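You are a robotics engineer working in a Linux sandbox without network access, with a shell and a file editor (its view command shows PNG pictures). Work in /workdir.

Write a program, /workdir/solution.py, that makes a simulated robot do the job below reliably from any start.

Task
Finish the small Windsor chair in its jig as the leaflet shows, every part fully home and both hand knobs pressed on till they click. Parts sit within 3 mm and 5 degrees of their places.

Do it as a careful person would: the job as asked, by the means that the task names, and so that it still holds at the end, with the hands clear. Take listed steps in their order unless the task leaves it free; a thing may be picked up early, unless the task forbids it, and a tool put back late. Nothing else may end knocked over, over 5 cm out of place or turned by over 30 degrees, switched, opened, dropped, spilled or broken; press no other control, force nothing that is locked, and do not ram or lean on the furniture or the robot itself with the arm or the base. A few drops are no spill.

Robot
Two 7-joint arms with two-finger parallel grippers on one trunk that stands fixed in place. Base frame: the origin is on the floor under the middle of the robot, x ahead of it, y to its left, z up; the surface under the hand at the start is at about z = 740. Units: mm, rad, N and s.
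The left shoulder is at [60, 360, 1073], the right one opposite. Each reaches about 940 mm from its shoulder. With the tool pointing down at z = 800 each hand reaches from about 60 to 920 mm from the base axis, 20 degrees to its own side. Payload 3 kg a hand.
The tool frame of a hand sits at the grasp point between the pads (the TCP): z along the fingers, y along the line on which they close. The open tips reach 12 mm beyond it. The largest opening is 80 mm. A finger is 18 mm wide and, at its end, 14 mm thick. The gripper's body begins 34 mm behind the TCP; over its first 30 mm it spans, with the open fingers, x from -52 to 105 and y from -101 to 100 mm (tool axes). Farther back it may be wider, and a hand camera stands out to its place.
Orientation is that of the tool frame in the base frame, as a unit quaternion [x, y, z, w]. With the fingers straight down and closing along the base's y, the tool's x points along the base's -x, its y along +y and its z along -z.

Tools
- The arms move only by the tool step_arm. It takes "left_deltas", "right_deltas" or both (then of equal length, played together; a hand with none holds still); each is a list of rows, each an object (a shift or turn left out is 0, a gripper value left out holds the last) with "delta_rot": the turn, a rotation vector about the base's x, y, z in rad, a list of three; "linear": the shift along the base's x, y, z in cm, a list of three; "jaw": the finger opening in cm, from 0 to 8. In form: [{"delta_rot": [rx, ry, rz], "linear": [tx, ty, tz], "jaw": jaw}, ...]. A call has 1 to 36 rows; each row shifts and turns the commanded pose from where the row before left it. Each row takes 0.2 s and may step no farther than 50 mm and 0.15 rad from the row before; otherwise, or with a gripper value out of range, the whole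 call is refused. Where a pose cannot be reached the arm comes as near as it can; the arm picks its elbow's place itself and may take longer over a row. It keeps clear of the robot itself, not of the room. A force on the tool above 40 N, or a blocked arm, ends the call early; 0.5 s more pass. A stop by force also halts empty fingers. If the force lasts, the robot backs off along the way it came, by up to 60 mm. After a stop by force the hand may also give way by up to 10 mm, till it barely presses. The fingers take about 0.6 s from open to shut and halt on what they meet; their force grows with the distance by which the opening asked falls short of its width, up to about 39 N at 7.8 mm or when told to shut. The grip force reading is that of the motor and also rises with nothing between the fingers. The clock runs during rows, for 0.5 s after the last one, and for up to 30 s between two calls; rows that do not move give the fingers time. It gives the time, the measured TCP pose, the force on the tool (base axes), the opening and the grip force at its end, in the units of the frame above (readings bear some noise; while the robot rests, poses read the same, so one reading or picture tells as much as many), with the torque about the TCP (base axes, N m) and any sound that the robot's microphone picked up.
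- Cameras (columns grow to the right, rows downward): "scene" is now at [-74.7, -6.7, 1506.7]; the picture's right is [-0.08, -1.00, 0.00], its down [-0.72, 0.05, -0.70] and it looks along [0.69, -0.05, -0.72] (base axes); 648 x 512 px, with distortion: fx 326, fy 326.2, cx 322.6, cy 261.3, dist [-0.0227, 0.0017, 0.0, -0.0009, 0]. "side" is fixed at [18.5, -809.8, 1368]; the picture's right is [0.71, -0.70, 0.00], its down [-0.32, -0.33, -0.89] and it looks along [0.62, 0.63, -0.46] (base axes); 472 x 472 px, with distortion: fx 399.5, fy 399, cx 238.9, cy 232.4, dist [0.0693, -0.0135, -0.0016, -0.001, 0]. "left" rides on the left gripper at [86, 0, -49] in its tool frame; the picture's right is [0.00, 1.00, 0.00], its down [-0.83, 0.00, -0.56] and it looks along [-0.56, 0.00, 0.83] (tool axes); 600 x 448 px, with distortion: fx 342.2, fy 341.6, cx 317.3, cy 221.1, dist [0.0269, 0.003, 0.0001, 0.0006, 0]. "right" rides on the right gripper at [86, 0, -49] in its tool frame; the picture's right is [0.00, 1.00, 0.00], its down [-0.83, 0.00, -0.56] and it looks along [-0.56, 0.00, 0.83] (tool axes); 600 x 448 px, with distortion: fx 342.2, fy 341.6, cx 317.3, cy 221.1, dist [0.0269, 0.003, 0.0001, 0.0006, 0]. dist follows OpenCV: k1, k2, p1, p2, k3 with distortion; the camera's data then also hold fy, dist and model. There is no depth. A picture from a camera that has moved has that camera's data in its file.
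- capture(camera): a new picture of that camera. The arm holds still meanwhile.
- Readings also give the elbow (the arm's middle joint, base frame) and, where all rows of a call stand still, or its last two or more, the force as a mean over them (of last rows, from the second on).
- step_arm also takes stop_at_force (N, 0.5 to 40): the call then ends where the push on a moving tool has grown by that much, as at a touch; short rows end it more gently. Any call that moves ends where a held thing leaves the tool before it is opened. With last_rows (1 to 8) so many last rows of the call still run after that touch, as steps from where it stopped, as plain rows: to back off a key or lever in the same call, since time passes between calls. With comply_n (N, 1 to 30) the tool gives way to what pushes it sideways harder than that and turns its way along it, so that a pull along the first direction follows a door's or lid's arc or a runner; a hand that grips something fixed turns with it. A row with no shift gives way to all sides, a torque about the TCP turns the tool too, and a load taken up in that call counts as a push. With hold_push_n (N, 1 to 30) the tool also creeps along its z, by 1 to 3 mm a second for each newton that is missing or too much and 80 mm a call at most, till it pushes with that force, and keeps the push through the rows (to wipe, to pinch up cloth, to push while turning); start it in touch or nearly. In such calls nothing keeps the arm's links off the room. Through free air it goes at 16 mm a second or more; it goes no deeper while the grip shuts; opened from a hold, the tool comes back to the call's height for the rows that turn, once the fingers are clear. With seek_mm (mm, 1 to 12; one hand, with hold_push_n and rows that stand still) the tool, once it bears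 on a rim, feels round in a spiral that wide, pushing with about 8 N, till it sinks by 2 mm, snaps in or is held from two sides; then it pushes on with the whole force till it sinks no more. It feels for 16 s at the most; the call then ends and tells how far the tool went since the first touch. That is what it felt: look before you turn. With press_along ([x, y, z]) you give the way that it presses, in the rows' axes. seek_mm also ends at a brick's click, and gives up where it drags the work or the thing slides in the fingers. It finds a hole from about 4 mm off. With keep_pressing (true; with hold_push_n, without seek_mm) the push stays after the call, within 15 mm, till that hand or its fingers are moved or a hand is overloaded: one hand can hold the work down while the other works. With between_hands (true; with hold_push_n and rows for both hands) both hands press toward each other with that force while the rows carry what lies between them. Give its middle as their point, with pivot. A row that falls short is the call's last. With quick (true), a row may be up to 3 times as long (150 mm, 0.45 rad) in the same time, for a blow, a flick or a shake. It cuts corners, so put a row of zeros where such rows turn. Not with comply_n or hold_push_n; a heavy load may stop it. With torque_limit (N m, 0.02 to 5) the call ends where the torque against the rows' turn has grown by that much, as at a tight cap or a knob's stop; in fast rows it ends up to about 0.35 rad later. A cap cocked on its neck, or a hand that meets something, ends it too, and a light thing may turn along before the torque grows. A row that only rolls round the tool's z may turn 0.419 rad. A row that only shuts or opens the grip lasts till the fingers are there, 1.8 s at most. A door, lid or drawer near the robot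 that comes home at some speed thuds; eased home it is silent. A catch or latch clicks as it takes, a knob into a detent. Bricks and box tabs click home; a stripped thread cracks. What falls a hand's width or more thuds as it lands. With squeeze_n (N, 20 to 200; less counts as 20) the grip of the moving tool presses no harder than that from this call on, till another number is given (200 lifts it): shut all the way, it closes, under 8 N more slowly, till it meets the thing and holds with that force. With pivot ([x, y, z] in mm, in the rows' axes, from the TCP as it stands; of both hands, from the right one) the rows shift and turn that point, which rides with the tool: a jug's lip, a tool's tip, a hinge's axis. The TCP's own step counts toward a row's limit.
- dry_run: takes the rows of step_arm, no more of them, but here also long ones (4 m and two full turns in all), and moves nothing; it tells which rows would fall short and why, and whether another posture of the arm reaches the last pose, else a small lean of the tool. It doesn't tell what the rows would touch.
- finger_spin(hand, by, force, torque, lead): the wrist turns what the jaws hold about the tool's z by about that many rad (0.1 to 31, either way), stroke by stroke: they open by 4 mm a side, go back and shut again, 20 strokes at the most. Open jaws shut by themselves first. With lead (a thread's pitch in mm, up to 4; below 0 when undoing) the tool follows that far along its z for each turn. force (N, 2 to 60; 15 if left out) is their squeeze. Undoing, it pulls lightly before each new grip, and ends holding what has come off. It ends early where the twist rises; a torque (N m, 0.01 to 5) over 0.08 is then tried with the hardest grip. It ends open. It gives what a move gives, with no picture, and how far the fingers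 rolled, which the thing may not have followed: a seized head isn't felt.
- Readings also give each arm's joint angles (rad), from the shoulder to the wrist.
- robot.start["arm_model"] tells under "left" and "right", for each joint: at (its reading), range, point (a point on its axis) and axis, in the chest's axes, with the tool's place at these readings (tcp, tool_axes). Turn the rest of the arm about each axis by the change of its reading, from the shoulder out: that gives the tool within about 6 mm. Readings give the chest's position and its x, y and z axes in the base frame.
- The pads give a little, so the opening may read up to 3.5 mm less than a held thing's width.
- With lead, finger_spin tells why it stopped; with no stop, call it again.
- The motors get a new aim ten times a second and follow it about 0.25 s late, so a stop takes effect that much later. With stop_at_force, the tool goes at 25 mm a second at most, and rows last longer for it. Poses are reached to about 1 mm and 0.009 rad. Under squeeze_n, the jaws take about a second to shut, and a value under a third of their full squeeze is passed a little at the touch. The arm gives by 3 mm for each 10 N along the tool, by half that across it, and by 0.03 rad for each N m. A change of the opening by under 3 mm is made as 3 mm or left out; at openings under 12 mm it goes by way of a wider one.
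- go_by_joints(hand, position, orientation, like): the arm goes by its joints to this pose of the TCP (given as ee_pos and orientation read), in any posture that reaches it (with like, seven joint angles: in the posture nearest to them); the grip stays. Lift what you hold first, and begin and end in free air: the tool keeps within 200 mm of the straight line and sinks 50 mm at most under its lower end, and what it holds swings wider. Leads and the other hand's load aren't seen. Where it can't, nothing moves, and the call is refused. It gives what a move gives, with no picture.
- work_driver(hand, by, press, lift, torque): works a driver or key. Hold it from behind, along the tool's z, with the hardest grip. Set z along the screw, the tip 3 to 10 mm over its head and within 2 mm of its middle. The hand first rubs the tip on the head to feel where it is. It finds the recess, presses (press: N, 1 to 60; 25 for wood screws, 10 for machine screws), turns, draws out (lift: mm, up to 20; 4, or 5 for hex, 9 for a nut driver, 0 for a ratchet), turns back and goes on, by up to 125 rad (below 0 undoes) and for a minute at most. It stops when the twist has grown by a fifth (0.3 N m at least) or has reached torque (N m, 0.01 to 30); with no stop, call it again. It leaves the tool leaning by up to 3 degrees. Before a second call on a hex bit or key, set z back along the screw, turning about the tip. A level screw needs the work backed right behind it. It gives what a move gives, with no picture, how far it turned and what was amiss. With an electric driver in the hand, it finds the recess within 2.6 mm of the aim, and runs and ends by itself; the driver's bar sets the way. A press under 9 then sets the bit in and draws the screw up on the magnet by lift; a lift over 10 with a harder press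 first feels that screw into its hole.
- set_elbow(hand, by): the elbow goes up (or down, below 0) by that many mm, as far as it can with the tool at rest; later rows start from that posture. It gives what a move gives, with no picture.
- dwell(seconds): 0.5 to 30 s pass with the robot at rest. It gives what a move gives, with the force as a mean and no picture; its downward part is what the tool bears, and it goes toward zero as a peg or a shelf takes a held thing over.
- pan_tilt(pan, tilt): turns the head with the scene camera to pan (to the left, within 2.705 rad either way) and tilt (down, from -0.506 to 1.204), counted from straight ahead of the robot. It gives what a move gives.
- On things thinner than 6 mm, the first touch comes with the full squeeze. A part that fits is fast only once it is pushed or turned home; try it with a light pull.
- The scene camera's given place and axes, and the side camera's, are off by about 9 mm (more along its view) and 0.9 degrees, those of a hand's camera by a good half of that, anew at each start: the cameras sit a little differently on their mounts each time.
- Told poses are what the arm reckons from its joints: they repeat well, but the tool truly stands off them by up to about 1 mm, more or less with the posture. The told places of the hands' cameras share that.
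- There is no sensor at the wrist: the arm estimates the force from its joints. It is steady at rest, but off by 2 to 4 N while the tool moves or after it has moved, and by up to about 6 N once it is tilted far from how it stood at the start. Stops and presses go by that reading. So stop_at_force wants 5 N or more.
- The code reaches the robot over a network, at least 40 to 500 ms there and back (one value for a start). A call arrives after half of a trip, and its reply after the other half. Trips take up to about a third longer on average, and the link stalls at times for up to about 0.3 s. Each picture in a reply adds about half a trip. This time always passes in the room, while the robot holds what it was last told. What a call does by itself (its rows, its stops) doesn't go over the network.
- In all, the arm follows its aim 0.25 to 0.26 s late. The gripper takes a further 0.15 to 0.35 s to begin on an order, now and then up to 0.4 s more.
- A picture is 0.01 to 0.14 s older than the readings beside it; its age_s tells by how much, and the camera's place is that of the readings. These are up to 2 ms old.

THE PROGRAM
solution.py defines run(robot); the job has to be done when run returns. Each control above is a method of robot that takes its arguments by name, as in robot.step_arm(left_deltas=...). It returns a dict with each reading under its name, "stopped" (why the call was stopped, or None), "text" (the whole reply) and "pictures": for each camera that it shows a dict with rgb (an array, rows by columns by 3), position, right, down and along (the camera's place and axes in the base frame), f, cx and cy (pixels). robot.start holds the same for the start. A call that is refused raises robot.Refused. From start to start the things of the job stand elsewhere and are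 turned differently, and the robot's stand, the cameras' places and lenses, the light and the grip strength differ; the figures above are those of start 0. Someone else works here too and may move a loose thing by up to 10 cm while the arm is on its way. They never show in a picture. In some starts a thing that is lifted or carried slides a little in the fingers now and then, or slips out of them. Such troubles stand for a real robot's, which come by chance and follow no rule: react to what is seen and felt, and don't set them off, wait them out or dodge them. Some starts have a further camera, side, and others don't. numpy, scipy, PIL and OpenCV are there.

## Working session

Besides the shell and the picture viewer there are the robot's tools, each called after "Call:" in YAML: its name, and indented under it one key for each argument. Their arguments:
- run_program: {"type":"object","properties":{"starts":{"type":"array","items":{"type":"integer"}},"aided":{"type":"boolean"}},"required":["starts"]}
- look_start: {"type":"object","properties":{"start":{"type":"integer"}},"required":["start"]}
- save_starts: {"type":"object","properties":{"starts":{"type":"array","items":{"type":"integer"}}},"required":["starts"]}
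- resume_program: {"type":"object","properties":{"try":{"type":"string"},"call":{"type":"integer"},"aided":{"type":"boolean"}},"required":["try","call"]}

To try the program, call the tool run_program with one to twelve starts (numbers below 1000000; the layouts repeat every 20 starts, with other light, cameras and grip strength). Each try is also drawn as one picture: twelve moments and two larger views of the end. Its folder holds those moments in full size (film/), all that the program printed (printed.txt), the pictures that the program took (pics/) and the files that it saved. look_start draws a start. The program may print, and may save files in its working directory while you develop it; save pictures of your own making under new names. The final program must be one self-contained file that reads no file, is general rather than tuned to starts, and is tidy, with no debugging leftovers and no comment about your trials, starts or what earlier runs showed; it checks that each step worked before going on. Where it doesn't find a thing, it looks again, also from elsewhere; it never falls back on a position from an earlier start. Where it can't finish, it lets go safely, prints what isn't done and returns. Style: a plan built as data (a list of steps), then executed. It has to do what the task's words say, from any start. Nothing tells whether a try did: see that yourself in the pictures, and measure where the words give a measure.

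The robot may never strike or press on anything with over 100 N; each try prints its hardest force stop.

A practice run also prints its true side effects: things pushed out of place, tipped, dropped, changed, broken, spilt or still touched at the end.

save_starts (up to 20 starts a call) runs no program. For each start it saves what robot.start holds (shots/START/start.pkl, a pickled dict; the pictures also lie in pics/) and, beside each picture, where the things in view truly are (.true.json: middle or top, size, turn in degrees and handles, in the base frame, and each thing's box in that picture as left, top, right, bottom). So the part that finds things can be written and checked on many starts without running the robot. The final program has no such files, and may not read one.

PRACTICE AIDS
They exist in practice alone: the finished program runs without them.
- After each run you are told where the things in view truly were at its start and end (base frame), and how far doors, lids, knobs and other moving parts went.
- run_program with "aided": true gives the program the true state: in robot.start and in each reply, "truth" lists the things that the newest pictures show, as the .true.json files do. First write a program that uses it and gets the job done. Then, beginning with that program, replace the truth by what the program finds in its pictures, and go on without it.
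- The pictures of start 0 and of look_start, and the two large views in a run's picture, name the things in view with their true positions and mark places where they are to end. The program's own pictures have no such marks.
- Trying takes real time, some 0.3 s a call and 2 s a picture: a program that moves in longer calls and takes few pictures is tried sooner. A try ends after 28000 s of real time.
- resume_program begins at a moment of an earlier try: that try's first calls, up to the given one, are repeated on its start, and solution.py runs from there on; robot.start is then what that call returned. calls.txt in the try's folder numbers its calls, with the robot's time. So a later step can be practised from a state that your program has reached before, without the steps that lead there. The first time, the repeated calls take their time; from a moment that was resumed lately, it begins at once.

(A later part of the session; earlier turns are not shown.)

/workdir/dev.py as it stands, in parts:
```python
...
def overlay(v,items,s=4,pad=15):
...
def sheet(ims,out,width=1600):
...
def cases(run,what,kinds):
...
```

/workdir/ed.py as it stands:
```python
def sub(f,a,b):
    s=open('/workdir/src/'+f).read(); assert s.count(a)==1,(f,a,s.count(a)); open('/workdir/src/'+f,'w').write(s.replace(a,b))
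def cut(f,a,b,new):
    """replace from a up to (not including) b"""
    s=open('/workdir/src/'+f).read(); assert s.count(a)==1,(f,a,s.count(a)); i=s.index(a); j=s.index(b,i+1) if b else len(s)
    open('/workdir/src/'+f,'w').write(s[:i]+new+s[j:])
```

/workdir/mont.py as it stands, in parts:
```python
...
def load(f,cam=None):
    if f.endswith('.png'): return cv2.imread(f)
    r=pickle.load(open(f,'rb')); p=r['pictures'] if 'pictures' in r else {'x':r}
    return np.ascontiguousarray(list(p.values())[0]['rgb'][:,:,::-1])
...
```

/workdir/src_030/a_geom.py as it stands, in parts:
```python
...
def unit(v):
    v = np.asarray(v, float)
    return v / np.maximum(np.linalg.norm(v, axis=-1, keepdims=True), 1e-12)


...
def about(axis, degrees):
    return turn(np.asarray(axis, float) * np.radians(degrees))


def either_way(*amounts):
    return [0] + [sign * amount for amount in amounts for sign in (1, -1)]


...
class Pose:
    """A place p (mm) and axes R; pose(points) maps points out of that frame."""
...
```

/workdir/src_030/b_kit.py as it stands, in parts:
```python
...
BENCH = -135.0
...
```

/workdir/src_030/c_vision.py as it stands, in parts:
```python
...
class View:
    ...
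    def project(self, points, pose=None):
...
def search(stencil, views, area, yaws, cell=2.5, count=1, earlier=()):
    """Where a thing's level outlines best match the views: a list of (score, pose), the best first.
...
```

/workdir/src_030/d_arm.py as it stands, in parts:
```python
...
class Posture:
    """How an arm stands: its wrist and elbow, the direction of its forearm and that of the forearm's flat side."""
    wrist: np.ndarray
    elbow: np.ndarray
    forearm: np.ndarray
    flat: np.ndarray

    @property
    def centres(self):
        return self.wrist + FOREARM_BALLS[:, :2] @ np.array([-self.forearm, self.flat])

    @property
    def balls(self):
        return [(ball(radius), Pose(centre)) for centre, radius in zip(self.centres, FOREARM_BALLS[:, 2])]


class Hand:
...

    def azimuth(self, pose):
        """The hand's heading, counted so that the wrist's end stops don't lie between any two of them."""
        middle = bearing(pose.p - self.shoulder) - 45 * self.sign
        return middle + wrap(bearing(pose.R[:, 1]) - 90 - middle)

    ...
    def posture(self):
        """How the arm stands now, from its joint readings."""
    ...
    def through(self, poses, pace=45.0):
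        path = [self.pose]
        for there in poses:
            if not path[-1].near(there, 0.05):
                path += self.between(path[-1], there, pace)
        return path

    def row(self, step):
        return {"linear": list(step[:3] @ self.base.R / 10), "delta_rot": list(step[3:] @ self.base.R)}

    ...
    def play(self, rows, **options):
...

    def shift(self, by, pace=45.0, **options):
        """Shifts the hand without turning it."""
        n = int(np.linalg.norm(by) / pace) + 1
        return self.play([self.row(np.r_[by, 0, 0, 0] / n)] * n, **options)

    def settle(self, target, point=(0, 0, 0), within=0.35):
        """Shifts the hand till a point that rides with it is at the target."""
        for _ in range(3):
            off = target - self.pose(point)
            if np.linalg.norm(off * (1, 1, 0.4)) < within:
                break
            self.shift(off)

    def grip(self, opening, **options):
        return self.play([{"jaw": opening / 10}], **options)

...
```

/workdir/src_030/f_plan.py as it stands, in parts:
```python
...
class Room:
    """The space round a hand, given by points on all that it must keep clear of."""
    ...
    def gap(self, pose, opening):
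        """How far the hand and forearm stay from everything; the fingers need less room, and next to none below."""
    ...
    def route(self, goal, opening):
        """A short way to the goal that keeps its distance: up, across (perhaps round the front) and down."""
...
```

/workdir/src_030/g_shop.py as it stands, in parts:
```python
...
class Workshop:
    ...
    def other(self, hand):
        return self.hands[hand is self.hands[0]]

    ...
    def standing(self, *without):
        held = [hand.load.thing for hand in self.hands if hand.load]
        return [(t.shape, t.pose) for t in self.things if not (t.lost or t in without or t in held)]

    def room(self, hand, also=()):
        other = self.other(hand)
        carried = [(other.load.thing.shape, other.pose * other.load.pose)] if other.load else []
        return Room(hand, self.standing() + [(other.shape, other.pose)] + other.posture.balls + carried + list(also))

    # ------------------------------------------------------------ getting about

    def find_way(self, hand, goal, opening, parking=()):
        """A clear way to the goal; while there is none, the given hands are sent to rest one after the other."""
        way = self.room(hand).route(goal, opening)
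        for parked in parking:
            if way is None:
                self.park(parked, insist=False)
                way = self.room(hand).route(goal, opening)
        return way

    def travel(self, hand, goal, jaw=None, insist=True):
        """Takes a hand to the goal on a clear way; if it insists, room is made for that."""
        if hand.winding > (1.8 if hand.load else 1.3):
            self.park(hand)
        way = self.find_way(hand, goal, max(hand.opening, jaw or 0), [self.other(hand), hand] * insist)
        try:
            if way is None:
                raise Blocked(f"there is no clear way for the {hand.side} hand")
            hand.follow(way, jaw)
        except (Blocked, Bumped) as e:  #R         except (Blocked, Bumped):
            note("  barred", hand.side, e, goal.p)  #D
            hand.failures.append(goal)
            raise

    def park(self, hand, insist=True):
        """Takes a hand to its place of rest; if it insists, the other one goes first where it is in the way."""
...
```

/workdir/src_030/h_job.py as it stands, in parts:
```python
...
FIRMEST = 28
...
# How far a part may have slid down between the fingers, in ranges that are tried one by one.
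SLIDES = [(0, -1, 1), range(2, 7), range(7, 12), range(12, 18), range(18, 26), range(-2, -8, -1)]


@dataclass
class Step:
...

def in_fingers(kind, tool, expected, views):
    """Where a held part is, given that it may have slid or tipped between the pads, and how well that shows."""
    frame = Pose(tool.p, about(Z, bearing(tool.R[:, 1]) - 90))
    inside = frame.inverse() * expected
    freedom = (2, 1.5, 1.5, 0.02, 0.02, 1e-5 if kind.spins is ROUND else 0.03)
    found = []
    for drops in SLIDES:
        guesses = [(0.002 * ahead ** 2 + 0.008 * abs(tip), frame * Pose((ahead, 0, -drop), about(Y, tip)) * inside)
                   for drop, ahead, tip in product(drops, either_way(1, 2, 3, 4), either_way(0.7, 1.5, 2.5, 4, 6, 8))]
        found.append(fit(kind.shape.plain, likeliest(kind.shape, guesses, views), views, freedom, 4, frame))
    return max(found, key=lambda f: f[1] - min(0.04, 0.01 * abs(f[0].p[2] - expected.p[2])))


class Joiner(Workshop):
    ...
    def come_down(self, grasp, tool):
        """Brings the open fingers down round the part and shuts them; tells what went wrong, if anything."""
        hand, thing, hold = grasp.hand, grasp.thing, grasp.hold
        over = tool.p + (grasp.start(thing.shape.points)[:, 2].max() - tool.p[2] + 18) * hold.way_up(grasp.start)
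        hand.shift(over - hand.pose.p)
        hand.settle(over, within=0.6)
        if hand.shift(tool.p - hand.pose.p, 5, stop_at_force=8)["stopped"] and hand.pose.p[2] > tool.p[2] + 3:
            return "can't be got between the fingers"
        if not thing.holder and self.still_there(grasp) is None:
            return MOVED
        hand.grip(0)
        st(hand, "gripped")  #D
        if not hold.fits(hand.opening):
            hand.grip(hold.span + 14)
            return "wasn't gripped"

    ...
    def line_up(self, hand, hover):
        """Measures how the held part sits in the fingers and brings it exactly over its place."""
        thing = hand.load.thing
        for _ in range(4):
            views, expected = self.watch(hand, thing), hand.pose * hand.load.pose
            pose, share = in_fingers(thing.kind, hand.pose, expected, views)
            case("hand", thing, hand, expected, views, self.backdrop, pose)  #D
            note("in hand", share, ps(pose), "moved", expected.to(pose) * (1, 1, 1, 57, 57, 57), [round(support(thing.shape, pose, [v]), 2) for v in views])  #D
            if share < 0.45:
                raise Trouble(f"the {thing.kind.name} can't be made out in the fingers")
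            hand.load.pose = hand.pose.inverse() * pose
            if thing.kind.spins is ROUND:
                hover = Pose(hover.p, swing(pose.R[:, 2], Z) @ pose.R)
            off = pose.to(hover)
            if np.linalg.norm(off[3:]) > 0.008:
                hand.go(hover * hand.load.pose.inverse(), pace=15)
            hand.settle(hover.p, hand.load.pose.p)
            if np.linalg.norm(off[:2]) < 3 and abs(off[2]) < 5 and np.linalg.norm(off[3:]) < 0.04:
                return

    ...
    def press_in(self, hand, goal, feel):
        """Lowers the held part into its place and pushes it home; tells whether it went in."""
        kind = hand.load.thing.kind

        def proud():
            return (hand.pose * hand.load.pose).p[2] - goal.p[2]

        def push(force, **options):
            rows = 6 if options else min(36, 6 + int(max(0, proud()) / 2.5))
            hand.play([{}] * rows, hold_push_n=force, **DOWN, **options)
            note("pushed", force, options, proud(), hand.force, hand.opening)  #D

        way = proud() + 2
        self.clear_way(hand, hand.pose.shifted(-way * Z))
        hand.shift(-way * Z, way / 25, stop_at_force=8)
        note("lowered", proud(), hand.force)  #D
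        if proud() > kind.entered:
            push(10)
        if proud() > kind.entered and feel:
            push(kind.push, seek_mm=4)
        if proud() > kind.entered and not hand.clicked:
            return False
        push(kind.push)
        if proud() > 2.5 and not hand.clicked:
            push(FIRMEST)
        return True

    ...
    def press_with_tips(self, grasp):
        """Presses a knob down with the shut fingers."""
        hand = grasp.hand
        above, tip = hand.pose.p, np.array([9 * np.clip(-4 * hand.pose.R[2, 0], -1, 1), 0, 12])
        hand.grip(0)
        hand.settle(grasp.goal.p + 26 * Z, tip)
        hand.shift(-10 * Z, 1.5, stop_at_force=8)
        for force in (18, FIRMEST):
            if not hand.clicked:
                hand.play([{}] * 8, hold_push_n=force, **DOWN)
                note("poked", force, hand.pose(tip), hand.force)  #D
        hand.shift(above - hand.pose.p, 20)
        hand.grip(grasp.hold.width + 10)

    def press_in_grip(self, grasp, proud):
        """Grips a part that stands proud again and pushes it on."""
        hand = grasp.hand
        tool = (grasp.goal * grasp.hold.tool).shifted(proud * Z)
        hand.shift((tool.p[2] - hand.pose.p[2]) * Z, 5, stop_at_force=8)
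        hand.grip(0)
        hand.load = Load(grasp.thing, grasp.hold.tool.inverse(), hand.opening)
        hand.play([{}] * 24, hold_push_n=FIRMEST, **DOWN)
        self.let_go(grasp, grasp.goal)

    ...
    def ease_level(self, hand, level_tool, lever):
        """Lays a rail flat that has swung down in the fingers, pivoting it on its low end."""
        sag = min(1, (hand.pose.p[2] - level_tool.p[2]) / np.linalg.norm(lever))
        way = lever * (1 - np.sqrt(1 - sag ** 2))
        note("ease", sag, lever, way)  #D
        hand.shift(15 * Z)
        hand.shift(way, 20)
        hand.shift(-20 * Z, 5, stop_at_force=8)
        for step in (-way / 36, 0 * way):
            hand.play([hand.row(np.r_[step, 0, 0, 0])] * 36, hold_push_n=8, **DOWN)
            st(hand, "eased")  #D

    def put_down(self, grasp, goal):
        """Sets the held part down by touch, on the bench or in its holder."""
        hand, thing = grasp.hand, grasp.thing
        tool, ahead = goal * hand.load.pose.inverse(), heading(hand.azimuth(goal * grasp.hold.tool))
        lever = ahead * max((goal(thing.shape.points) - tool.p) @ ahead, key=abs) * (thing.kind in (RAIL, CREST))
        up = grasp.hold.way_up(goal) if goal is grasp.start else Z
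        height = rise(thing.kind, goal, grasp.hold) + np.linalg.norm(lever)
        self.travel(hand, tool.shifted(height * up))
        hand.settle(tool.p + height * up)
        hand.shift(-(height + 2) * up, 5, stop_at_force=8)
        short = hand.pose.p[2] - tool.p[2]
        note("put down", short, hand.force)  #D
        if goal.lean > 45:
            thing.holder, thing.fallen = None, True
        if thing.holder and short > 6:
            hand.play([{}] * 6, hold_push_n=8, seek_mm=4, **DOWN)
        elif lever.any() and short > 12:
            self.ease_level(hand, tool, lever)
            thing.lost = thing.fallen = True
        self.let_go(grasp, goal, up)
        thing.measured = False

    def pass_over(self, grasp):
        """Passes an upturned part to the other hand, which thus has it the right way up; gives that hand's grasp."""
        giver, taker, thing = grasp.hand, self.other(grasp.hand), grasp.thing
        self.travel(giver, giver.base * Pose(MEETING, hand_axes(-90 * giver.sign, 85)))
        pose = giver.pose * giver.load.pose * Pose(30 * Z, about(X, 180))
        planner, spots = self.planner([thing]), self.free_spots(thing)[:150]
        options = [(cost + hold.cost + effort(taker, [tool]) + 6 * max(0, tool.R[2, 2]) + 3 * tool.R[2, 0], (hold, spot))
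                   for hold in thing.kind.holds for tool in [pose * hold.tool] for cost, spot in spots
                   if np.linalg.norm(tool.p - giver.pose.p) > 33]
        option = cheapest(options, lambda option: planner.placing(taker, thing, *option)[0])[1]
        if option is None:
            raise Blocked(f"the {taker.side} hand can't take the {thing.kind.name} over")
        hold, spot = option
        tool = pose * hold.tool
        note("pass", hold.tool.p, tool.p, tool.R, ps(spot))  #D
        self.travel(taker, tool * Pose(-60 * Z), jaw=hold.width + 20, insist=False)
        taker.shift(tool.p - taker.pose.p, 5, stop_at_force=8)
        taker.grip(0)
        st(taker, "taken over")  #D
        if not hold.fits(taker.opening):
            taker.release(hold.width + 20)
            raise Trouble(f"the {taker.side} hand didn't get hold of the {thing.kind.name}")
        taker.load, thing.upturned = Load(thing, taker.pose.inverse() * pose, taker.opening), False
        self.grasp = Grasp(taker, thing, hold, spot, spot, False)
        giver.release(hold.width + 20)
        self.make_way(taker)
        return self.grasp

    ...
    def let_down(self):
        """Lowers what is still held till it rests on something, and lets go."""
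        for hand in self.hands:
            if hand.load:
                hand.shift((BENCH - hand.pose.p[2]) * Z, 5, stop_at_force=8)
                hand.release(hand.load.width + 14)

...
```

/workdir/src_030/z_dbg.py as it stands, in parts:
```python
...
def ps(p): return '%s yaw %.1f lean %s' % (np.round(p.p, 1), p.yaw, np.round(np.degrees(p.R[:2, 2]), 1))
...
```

```bash
cd /workdir && cat mkbench.py bench.py; cat crop.py dev.py; cat stats.py
```

```text
from dev import *
out=[]
for f in sorted(glob.glob('runs/0*/log.txt')):
    d=os.path.dirname(f); L=open(f).read().split('\n')
    if not any('TRUTH [(' in l for l in L): continue
    last=None
    for i,l in enumerate(L):
        if 'RETRY' in l: last=(int(l[1:].split()[0]),l)
        if 'TRUTH' in l and last:
            call=int(l[1:].split()[0]); sf=f'{d}/state{last[0]:03d}.pkl'; msg=last[1]; last=None
            if not os.path.exists(sf) or not re.search('slipped|in its place|gripped',msg): continue
            sh=Joiner(FakeRobot()); sh.want_earlier=False
            try: load_state(sh,sf)
            except Exception as e: continue
            lost=[t for t in sh.things if t.lost and t.fallen]
            if len(lost)!=1: continue
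            t=lost[0]; T=eval(l.split('TRUTH ')[1])
            known=[x.pose((0,0,x.shape.length/2)) for x in sh.things if x.kind is t.kind and x is not t]
            T=[x for x in T if min([np.linalg.norm(k-x[0]) for k in known]+[99])>9]
            if len(T)!=1: continue
            pics=sorted(int(re.findall(r'p(\d+)\.pkl',g)[0]) for g in glob.glob(d+'/p[0-9]*.pkl'))
            wide=[p for p in pics if p<=call][-3:]
            close=[]
            for m in L[i+1:]:
                if 'RETRY' in m or '==' in m or 'TRUTH' in m: break
                if 'FALLEN close' in m or 'inspect' in m: close.append([int(x) for x in re.findall(r"'p(\d+)'",m)])
            out.append(dict(d=d,state=sf,kind=t.kind.name,truth=T[0],wide=wide,close=close))
pickle.dump(out,open('bench.pkl','wb'))
import collections; print(len(out),collections.Counter(o['kind'] for o in out))
from crop import *
from multiprocessing import Pool
B=[b for b in pickle.load(open('bench.pkl','rb')) if 'rail' not in b['kind']]
def setup(b):
    sh=Joiner(FakeRobot()); load_state(sh,b['state']); t=[t for t in sh.things if t.lost and t.fallen][0]
    return sh,t,[lv(b['d']+'/p%03d.pkl'%p) for p in b['wide']]
def mid(t,pose): return pose((0,0,t.shape.length/2))
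def one(k):
    b=B[k]; sh,t,views=setup(b); T=np.array(b['truth'][0]); t0=time.process_time()
    F=sh.seek_fallen(t.kind,sh.bare(views),round_about(t.points.mean(0),180))
    F=[(f[0],np.linalg.norm(mid(t,f[1])-T),f[1]) for f in F]
    good=[f for f in F if f[1]<12]; bad=[f for f in F if f[1]>30]
    s='%d %s t%d '%(k,b['kind'][:5],b['truth'][2])
    s+=('T%.2f d%.0f l%.0f'%(good[0][0],good[0][1],good[0][2].lean) if good else 'MISSED')+(' F%.2f'%bad[0][0] if bad else '')
    return s+(' !!' if not good or bad and bad[0][0]>good[0][0] else '')+' %ds'%(time.process_time()-t0)
if __name__=='__main__':
    ks=[int(a) for a in sys.argv[1:]] or range(len(B))
    with Pool(2) as p: print('; '.join(p.map(one,ks,1)))
from dev import *
def crop(d,t,at,r=70,s=2.4):
    v=lv(f'runs/{d}/{t}.pkl'); u=v.project(np.array(at,float)); im=cv2.getRectSubPix(v.rgb,(2*r,2*r),tuple(map(float,u)))
    im=cv2.resize(im.clip(0,255).astype(np.uint8)[::-1,::-1,::-1],None,fx=s,fy=s,interpolation=cv2.INTER_CUBIC); cv2.putText(im,d[-3:]+t,(2,14),0,.5,(0,255,255)); return im
import pickle,glob,sys,time,os
_src=''.join(open(f).read() for f in sorted(glob.glob('/workdir/src/[a-z]_*.py')))
open('/tmp/all_src.py','w').write(_src)
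exec(compile(_src,'/tmp/all_src.py','exec'))
np.set_printoptions(suppress=True,linewidth=200,precision=2)
def ld(f):
    r=pickle.load(open(f,'rb')); return list(r['pictures'].values())[0] if 'pictures' in r else r
DBG['log']='print'
def ps_(p): return '%s yaw %.2f z-axis %s'%(np.round(p.p,2),p.yaw,np.round(np.degrees(p.R[:2,2]),2))
def overlay(v,items,s=4,pad=15):
    px=[v.project(p(sh.points)) for sh,p in items]; px=np.concatenate(px); H,W=v.rgb.shape[:2]
    a=np.clip(px.min(0)-pad,0,[W-9,H-9]).astype(int); b=np.clip(px.max(0)+pad,a+8,[W,H]).astype(int)
    im=cv2.resize(np.clip(v.rgb[a[1]:b[1],a[0]:b[0],::-1],0,255).astype(np.uint8),None,fx=s,fy=s,interpolation=cv2.INTER_CUBIC)
    for sh,p in items:
        P,n,f,w=v.edges(sh,p,1.5)
        for q,ww,g in zip(v.project(p(P)),w,f):
            cv2.circle(im,tuple(np.round(((q-a+.5)*s-.5)*8).astype(int).tolist()),8,(0,255,0) if ww>.5 and np.linalg.norm(q-g)<.9 else (0,0,255),-1,cv2.LINE_AA,3)
    return im[::-1,::-1]
def sheet(ims,out,width=1600):
    rows=[[]]
    for i in ims:
        i=i[:,:width]
        if rows[-1] and sum(j.shape[1] for j in rows[-1])+i.shape[1]>width: rows.append([])
        rows[-1].append(i)
    R=[]
    for r in rows:
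        h=max(i.shape[0] for i in r); x=np.hstack([np.pad(i,((0,h-i.shape[0]),(0,0),(0,0))) for i in r]); R.append(x)
    w=max(x.shape[1] for x in R)
    cv2.imwrite(out,np.vstack([np.pad(x,((0,0),(0,w-x.shape[1]),(0,0))) for x in R]))
def ortho(v,z,area,res):
    P=np.stack(np.broadcast_arrays(np.arange(area[1],area[0],-res)[:,None],np.arange(area[3],area[2],-res)[None],z),-1)
    uv=v.project(P); return (v.sample(v.rgb,uv)*v.shows(P)[...,None]).astype(np.uint8)[:,:,::-1].copy()

class FakeRobot:
    start={}
def shop_at(f):
    sh=Workshop(FakeRobot()); load_state(sh,f); return sh
def rgb(v): return v.rgb.astype(np.uint8)[::-1,::-1,::-1]
def cost(shape,pose,views):
    e=[]
    for v in views:
        E=v.edges(shape,pose,1.5); r=((v.project(pose(E[0]))-E[2])*E[1]).sum(1); e.append(np.minimum(r*r,1)*E[3]+(1-E[3]))
    return np.concatenate(e).mean()
def tune(make,p0,pose,views,step,freedom=FLAT):
    p=np.array(p0,float)
    for it in range(3):
        for k in range(len(p)):
            c=[]
            for d in (-2,-1,0,1,2):
                q=p.copy(); q[k]+=d*step[k]/(1+it); sh=make(*q); po,_=fit(sh,pose,views,freedom,reach=3); c.append((cost(sh,po,views),d,q,po))
            _,_,p,pose=min(c,key=lambda c:c[:2])
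    return p,round(float(cost(make(*p),pose,views)),2),ps(pose)
import re
def events(run,pat):
    """(dir, step name, call, line) of log lines"""
    for f in sorted(glob.glob(f'runs/{run}/log.txt')):
        name=None
        for l in open(f):
            m=re.search(r'== (.*?) (left|right) ',l)
            if m: name=m.group(1)
            if re.search(pat,l) and l[0]=='[': yield os.path.dirname(f),name,int(l[1:].split()[0]),l
HOMES={s.name:s for s in PLAN}
def upright(v,at,w,z0,z1,res=0.1):
    d=unit((at-v.pose.p)*(1,1,0)); r=np.cross(d,Z)
    P=at+np.arange(-w,w,res)[None,:,None]*r+np.arange(z1,z0,-res)[:,None,None]*Z
    return v.sample(v.rgb,v.project(P),cv2.INTER_CUBIC).clip(0,255).astype(np.uint8)[:,:,::-1].copy()
def cases(run,what,kinds):
    for f in sorted(glob.glob(f'runs/{run}/case*.pkl')):
        c=pickle.load(open(f,'rb'))
        if c['what']!=what or c['kind'] not in kinds: continue
        d=os.path.dirname(f); vs=[]
        for tag,po,dep in c['views']:
            v=lv(f'{d}/{tag}.pkl'); v.pose=Pose(*po); v.depth=cv2.imdecode(dep,-1).astype(np.float32); vs.append(v)
        if c['backdrop']: vs.append(vs[1].less(lv(f"{d}/{c['backdrop']}.pkl")))
        yield f[5:].replace('_start',':').replace('case','').replace('.pkl',''),KINDS[c['kind']],Pose(*c['tool']),Pose(*c['expected']),Pose(*c['pose']),vs
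import re,glob,sys,collections,numpy as np
S=collections.defaultdict(lambda:collections.defaultdict(list))
for f in sorted(glob.glob(f'runs/{sys.argv[1]}_*/log.txt')):
    kind=None; st=f.split('/')[1]
    for l in open(f):
        m=re.search(r'== ([a-z ]+?)( \d of \d)? (left|right) ',l)
        if m: kind=m.group(1); S[kind]['n'].append(1); name=l.split('== ')[1][:22]
        if not kind: continue
        if 'in hand' in l:
            sh=float(l.split('in hand ')[1].split()[0]); mv=np.array(re.search(r'moved \[([^\]]*)\]',l).group(1).split(),float)
            S[kind]['share'].append(sh); S[kind]['mv'].append(mv)
            if sh<0.5 or abs(mv[2])>2 or np.abs(mv[:2]).max()>2.5 or np.abs(mv[3:]).max()>2: print(st,name,l[:6],sh,mv)
        if 'lowered' in l: S[kind]['low'].append(float(l.split('lowered ')[1].split()[0]))
        if 'pushed' in l: S[kind]['push'].append(float(l.split('} ')[1].split()[0]))
        if 'seek_mm' in l and 'pushed' in l: print(st,name,l.strip()[:100])
        if '] set' in l:
            S[kind]['set'].append(float(l.split('set ')[1].split()[0])); S[kind]['off'].append(np.array(re.search(r'off \[([^\]]*)\]',l).group(1).split(),float))
np.set_printoptions(suppress=True,linewidth=200,precision=2)
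q=lambda a: np.percentile(a,[0,10,50,90,100]) if len(a) else None
for k,d in S.items():
    print(k,len(d['n']),'share',q(d['share']),'low',q(d['low']),'push',q(d['push']),'\n   set',q(d['set']),'offz',q([o[2] for o in d['off']]),'offxy',q([np.hypot(*o[:2]) for o in d['off']]))
```

```bash
cd /workdir && python stats.py 028 | grep -v '^028' | cut -c1-220; python - <<'E'
import re,glob
import numpy as np
# last push value per placement
for run in ('027','028'):
  v={}
  for f in sorted(glob.glob(f'/workdir/runs/{run}_*/log.txt')):
    last=None
    for l in open(f):
        m=re.search(r'== ([a-z ]+?)( \d of \d)? (left|right) ',l)
        if m: kind=m.group(1)
        if 'pushed' in l: last=float(l.split('} ')[1].split()[0])
        if '] set' in l and last is not None: v.setdefault(kind,[]).append(last); last=None
  print(run,{k:(min(x),max(x)) for k,x in v.items()})
E
```

```text
wedge 41 share [0.82 0.9  0.98 1.   1.  ] low [-0.89 -0.74  0.1   0.66 11.61] push [-1.75 -1.27 -0.24  0.22  0.6 ] 
   set [0.84 0.88 0.94 0.98 0.98] offz [-0.86 -0.29  0.01  0.2   0.51] offxy [0.09 0.15 0.34 0.89 1.45]
long spindle 50 share [0.7  0.79 0.92 0.97 0.99] low [-1.02 -0.57  0.19  1.16  1.9 ] push [-1.12 -0.75  0.11  0.96  1.7 ] 
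   set [0.69 0.8  0.89 0.95 0.97] offz [-1.84 -0.78 -0.41 -0.12  0.19] offxy [0.08 0.3  0.55 0.86 0.98]
short spindle 40 share [0.77 0.8  0.9  0.95 0.97] low [-1.03 -0.52  0.52 16.89 17.81] push [-1.33 -0.62 -0.11  0.6  17.  ] 
   set [0.65 0.72 0.85 0.9  0.92] offz [-0.58 -0.03  0.65  0.96  1.5 ] offxy [0.04 0.16 0.39 0.68 0.9 ]
arm post 20 share [0.74 0.83 0.9  0.96 0.98] low [-0.82 -0.57  0.07 16.81 17.59] push [-1.12 -0.92 -0.15  5.24 16.28] 
   set [0.75 0.85 0.9  0.93 0.95] offz [-0.55 -0.26 -0.12 -0.    0.25] offxy [0.17 0.24 0.35 0.77 1.08]
arm rail 11 share [0.8  0.83 0.86 0.91 0.91] low [-0.59 -0.51 -0.18  0.53  0.67] push [-1.59 -1.36 -0.32  0.32  0.38] 
   set [0.75 0.77 0.81 0.85 0.87] offz [-0.53 -0.32  0.71  0.85  1.08] offxy [0.14 0.19 0.57 0.76 0.81]
hand knob 19 share [0.74 0.78 0.94 0.99 1.  ] low [0.59 0.9  1.29 1.61 1.84] push [-2.34 -1.88 -0.62 -0.29  0.04] 
   set [0.78 0.84 0.92 0.96 0.97] offz [0.05 0.19 0.45 0.6  1.09] offxy [0.05 0.36 0.66 1.09 1.37]
crest rail 10 share [0.6  0.71 0.8  0.9  0.91] low [-0.59 -0.33  0.17  1.01  1.07] push [-1.47 -1.05 -0.83  0.22  0.45] 
   set [0.74 0.78 0.84 0.87 0.9 ] offz [-0.48 -0.31  0.53  1.2   1.46] offxy [0.05 0.37 1.13 1.44 1.55]
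027 {'wedge': (-1.9, 1.14), 'long spindle': (-0.81, 1.6), 'short spindle': (-1.07, 1.02), 'arm post': (-0.81, 0.04), 'arm rail': (-1.22, 0.11), 'hand knob': (-2.41, 0.73), 'crest rail': (-1.26, -0.0)}
028 {'wedge': (-1.75, 0.6), 'long spindle': (-1.12, 1.7), 'short spindle': (-1.33, 0.56), 'arm post': (-1.12, 0.28), 'arm rail': (-1.59, 0.38), 'hand knob': (-2.34, 0.04), 'crest rail': (-1.47, 0.45)}
```

```bash
cd /workdir && cat > t.py <<'E'
from ed import *
# 1: the other arm is checked by itself
sub('d_arm.py','''    def azimuth(self, pose):''','''    @property
    def bulk(self):
        """The hand, its forearm and its load, as (shape, pose) pairs."""
        carried = [(self.load.thing.shape, self.pose * self.load.pose)] if self.load else []
        return [(self.shape, self.pose)] + self.posture.balls + carried

    def azimuth(self, pose):''')
cut('g_shop.py','''        other = self.other(hand)
        carried =''','''    # ------------------------------------------------------------ getting about''','''        return Room(hand, self.standing() + self.other(hand).bulk + list(also))

''')
cut('g_shop.py','''    def find_way(''','''    def travel(''','''    def clear_route(self, hand, goal, opening):
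        """A way to the goal that keeps off the other arm even at its ends, if there is one."""
        way, arm = self.room(hand).route(goal, opening), Room(hand, self.other(hand).bulk)
        least = min(8, arm.gap(hand.pose, opening) - 2)
        return way if way and all(arm.gap(pose, opening) > least for pose in hand.through(way, 20)) else None

    def find_way(self, hand, goal, opening, parking=()):
        """A clear way to the goal; while there is none, the given hands are sent to rest one after the other."""
        way = self.clear_route(hand, goal, opening)
        for parked in parking:
            if way is None:
                self.park(parked, insist=False)
                way = self.clear_route(hand, goal, opening)
        return way

''')
# 2: gentle descents
sub('d_arm.py','''    def shift(self, by, pace=45.0, **options):
        """Shifts the hand without turning it."""
        n = int(np.linalg.norm(by) / pace) + 1
        return self.play([self.row(np.r_[by, 0, 0, 0] / n)] * n, **options)
''','''    def straight(self, by, pace):
        n = int(np.linalg.norm(by) / pace) + 1
        return [self.row(np.r_[by, 0, 0, 0] / n)] * n

    def shift(self, by, pace=45.0, **options):
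        """Shifts the hand without turning it."""
        return self.play(self.straight(by, pace), **options)

    def feel(self, by, slowly=25.0):
        """Shifts the hand till it meets something, slowly over the last mm; tells whether it did."""
        last = unit(by) * min(slowly, np.linalg.norm(by))
        return bool(self.play(self.straight(by - last, 45) + self.straight(last, 2), stop_at_force=8)["stopped"])
''')
sub('h_job.py','''        hand.shift(over - hand.pose.p)
        hand.settle(over, within=0.6)
        if hand.shift(tool.p - hand.pose.p, 5, stop_at_force=8)["stopped"] and hand.pose.p[2] > tool.p[2] + 3:
            return "can't be got between the fingers"
''','''        if hand.feel(over - hand.pose.p, 0):
            return "can't be got at"
        hand.settle(over, within=0.6)
        if hand.feel(tool.p - hand.pose.p, 60) and hand.pose.p[2] > tool.p[2] + 3:
            return "can't be got between the fingers"
''')
sub('h_job.py','''        hand.shift((tool.p[2] - hand.pose.p[2]) * Z, 5, stop_at_force=8)
        hand.grip(0)''','''        hand.feel((tool.p[2] - hand.pose.p[2]) * Z, 60)
        hand.grip(0)''')
sub('h_job.py','''        hand.shift(-10 * Z, 1.5, stop_at_force=8)''','''        hand.feel(-10 * Z)''')
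sub('h_job.py','''        hand.shift(-20 * Z, 5, stop_at_force=8)''','''        hand.feel(-20 * Z)''')
sub('h_job.py','''        hand.shift(-(height + 2) * up, 5, stop_at_force=8)''','''        hand.feel(-(height + 2) * up)''')
sub('h_job.py','''        taker.shift(tool.p - taker.pose.p, 5, stop_at_force=8)''','''        taker.feel(tool.p - taker.pose.p, 60)''')
sub('h_job.py','''                hand.shift((BENCH - hand.pose.p[2]) * Z, 5, stop_at_force=8)''','''                hand.feel((BENCH - hand.pose.p[2]) * Z, np.inf)''')
# 3: tipped in the fingers
sub('h_job.py','''def in_fingers(kind, tool, expected, views):''','''def in_fingers(kind, tool, expected, views, tips):''')
sub('h_job.py','''        guesses = [(0.002 * ahead ** 2 + 0.008 * abs(tip), frame * Pose((ahead, 0, -drop), about(Y, tip)) * inside)
                   for drop, ahead, tip in product(drops, either_way(1, 2, 3, 4), either_way(0.7, 1.5, 2.5, 4, 6, 8))]''','''        guesses = [(0.002 * ahead ** 2 + min(0.07, 0.008 * abs(tip)), frame * Pose((ahead, 0, -drop), about(Y, tip)) * inside)
                   for drop, ahead, tip in product(drops, either_way(1, 2, 3, 4), tips)]''')
sub('h_job.py','''range(-2, -8, -1)]
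''','''range(-2, -8, -1)]
# By how many degrees it may have tipped between them; the more so if it was picked up where it fell.
TIPS, WIDE_TIPS = either_way(0.7, 1.5, 2.5, 4, 6, 8), either_way(*np.arange(1, 30, 1.25))
''')
sub('h_job.py','''in_fingers(thing.kind, hand.pose, expected, views)''','''in_fingers(thing.kind, hand.pose, expected, views, WIDE_TIPS if thing.fallen else TIPS)''')
sub('h_job.py','''            push(FIRMEST)
        return True''','''            push(FIRMEST)
        return proud() > -4 or hand.clicked''')
E
python t.py && cat > t.py <<'E'
from dev import *
for name,kind,tool,exp,pose,vs in cases('030_start257','hand',('LONG','SHORT')):
    if abs(tool.R[2,2])>0.8 or abs(tool.R[2,2])<0.6: continue
    t0=time.process_time(); p,s=in_fingers(kind,tool,exp,vs,WIDE_TIPS); t1=time.process_time(); p2,s2=in_fingers(kind,tool,exp,vs,TIPS)
    print(name,kind.name,'wide %.2f'%s,ps(p),'narrow %.2f'%s2,ps(p2),round(t1-t0))
E
python t.py
```

```text
030:257/605 short spindle wide 0.77 [ 55.9 -78.1  26.6] yaw 30.0 lean [-0.1 -0.2] narrow 0.77 [ 55.9 -78.1  26.6] yaw 30.0 lean [-0.1 -0.2] 1
```

```bash
cd /workdir && grep -n "FAIL\|OK" runs/030_start257/printed.txt | head -12; grep "in hand\|==" runs/030_start257/log.txt | grep -A4 "== short" | cut -c1-170 | head -40
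```

```text
2:OK 
4:OK 
6:OK 
8:FAIL arm post 2 of 2 neither hand can take the arm post to its place
10:OK 
13:FAIL hand knob 2 of 2 the hand knob isn't to be seen anywhere
15:OK 
[585 743s cpu142] == short spindle 1 of 4 left cost 2.62 tilt 40 [ 0.  0. 62.] az -88 30 
[605 769s cpu144] in hand 0.77 [ 55.9 -78.1  26.6] yaw 30.0 lean [-0.1 -0.2] moved [-0.19 -0.03  0.22  0.14 -0.28 -0.  ] [0.8, 0.68, 0.73]
[615 782s cpu146] == short spindle 2 of 4 left cost 3.33 tilt 40 [ 0.  0. 62.] az -119 -50 
[680 865s cpu194] == short spindle 2 of 4 left cost 9.49 tilt 66 [-9.4   0.   77.38] az -111 -120 RELAY [-139.8  -14.6 -128.4] yaw 60.0 lean [-28.6 -49.6]
[722 948s cpu197] == short spindle 2 of 4 left cost 4.89 tilt 56 [-9.51  0.   61.88] az -120 -70 
[749 980s cpu199] in hand 0.88 [56.5 76.9 25.7] yaw -69.9 lean [-0.   0.3] moved [-0.06 -1.44 -0.2  -0.33  0.06 -0.  ] [0.94, 0.75]
[758 993s cpu201] == short spindle 3 of 4 left cost 1.19 tilt 10 [ 0.  0. 62.] az -104 -20 
[776 1014s cpu202] in hand 0.85 [ 23.2 -87.5  26. ] yaw -19.6 lean [-2.2  0.4] moved [ 0.22  0.07 -0.41 -0.17 -1.98 -0.  ] [0.98, 0.59, 0.72]
[786 1028s cpu203] == short spindle 4 of 4 left cost 0.25 tilt 10 [ 0.  0. 62.] az -11 -20 
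[805 1047s cpu204] in hand 0.83 [20.2 87.8 25.8] yaw -19.9 lean [0.8 0.1] moved [-1.8   0.52  0.32  0.17  0.49 -0.  ] [0.86, 0.71, 0.84]
[817 1064s cpu205] == arm post 1 of 2 left cost 0.48 tilt 10 [ 0.  0. 68.] az -38 -40 
[834 1082s cpu206] in hand 0.95 [-19.4 -87.6  25.4] yaw -39.8 lean [-0.  -0.2] moved [-0.65  0.14 -0.04  0.16  0.3  -0.  ] [0.95, 0.9, 0.97]
[844 1097s cpu207] == arm post 2 of 2 left cost 0.29 tilt 0 [ 0.  0. 68.] az 0 -30 
```

```bash
cd /workdir && grep -l "in hand 0.64" runs/030*/log.txt; grep -h -B3 -A4 "in hand 0.64" runs/030_start257/log.txt | cut -c1-190
```

```text
runs/030_start257/log.txt
[519 660s cpu135]   ! right step_arm [ 87.12  34.19 183.38] F [-0.91  3.   -1.  ] open 5.60 ['stops so far: 1, the hardest at 40 N']
[521 660s cpu135]   anchor 0.00 [0. 0. 0.] p520
[521 660s cpu135]   anchor 0.94 [ 0.42  0.19 -0.46] p521
[521 660s cpu136] in hand 0.64 [103.9  26.8   1.1] yaw -19.8 lean [-0.8  0.7] moved [  4.92  -2.46 -24.53  -0.45  -0.76   0.  ] [0.59, 0.68, 0.68]
[522 662s cpu136]   ! right step_arm [ 84.42  34.89 208.78] F [-1.11  2.8  -0.9 ] open 5.60 ['stops so far: 1, the hardest at 40 N']
[523 663s cpu136]   ! right step_arm [ 84.22  36.19 208.68] F [-0.41  2.1  -0.4 ] open 5.60 ['stops so far: 1, the hardest at 40 N']
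[524 664s cpu136]   ! right step_arm [ 85.32  35.89 208.58] F [-0.11  3.2  -1.1 ] open 5.60 ['stops so far: 1, the hardest at 40 N']
[526 664s cpu136]   anchor 0.00 [0. 0. 0.] p525
```

```bash
cd /workdir && cat > t.py <<'E'
from dev import *
for name,kind,tool,exp,pose,vs in cases('030_start257','hand',('LONG',)):
    if int(name[-3:])<515: continue
    t0=time.process_time(); p,s=in_fingers(kind,tool,exp,vs,WIDE_TIPS); t1=time.process_time(); p2,s2=in_fingers(kind,tool,exp,vs,TIPS)
    print(name,kind.name,len(vs),'wide %.2f'%s,ps(p),'narrow %.2f'%s2,ps(p2),round(t1-t0))
    if name.endswith('521'): sheet([overlay(v,[(kind.shape,p)],2,60) for v in vs[:2]],'v/a.png')
E
python t.py
```

```text
030:257/521 long spindle 3 wide 0.64 [103.9  26.8   1.1] yaw -19.8 lean [-0.8  0.7] narrow 0.64 [103.8  26.8   1.1] yaw -19.8 lean [-0.8  0.7] 2
030:257/526 long spindle 3 wide 0.70 [102.6  28.5  26.3] yaw -19.9 lean [-1.2  0.4] narrow 0.73 [102.3  28.8  18.1] yaw -19.9 lean [-1.   0.3] 2
030:257/532 long spindle 3 wide 0.67 [97.3 30.  26.5] yaw -19.8 lean [-0.2  0.1] narrow 0.67 [97.3 30.  26.5] yaw -19.8 lean [-0.2  0.1] 2
030:257/576 long spindle 3 wide 0.94 [83.7 56.5 26.9] yaw -20.3 lean [-0.  -0.1] narrow 0.94 [83.7 56.5 26.9] yaw -20.3 lean [-0.  -0.1] 2
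```

View /workdir/v/a.png

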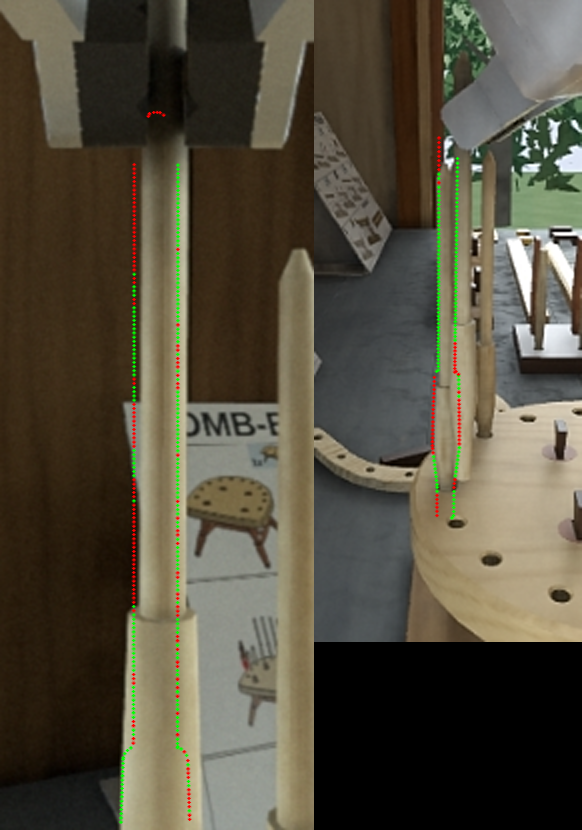

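```bash
cd /workdir && cat > t.py <<'E'
from dev import *
for name,kind,tool,exp,pose,vs in cases('030_start257','hand',('LONG',)):
    if name.endswith('521'):
        print(ps(exp)); v=vs[1]; u=v.project(exp((0,0,90)))
        ims=[]
        for w in vs[1:]:
            im=cv2.getRectSubPix(w.rgb*(1 if w is v else 5),(200,300),tuple(map(float,u)))
            ims.append(cv2.resize(im.clip(0,255).astype(np.uint8)[::-1,::-1,::-1],None,fx=2.5,fy=2.5,interpolation=cv2.INTER_CUBIC))
        sheet(ims,'v/a.png')
E
python t.py
```

```text
[98.9 29.3 25.6] yaw -19.8 lean [0.  0.2]
```

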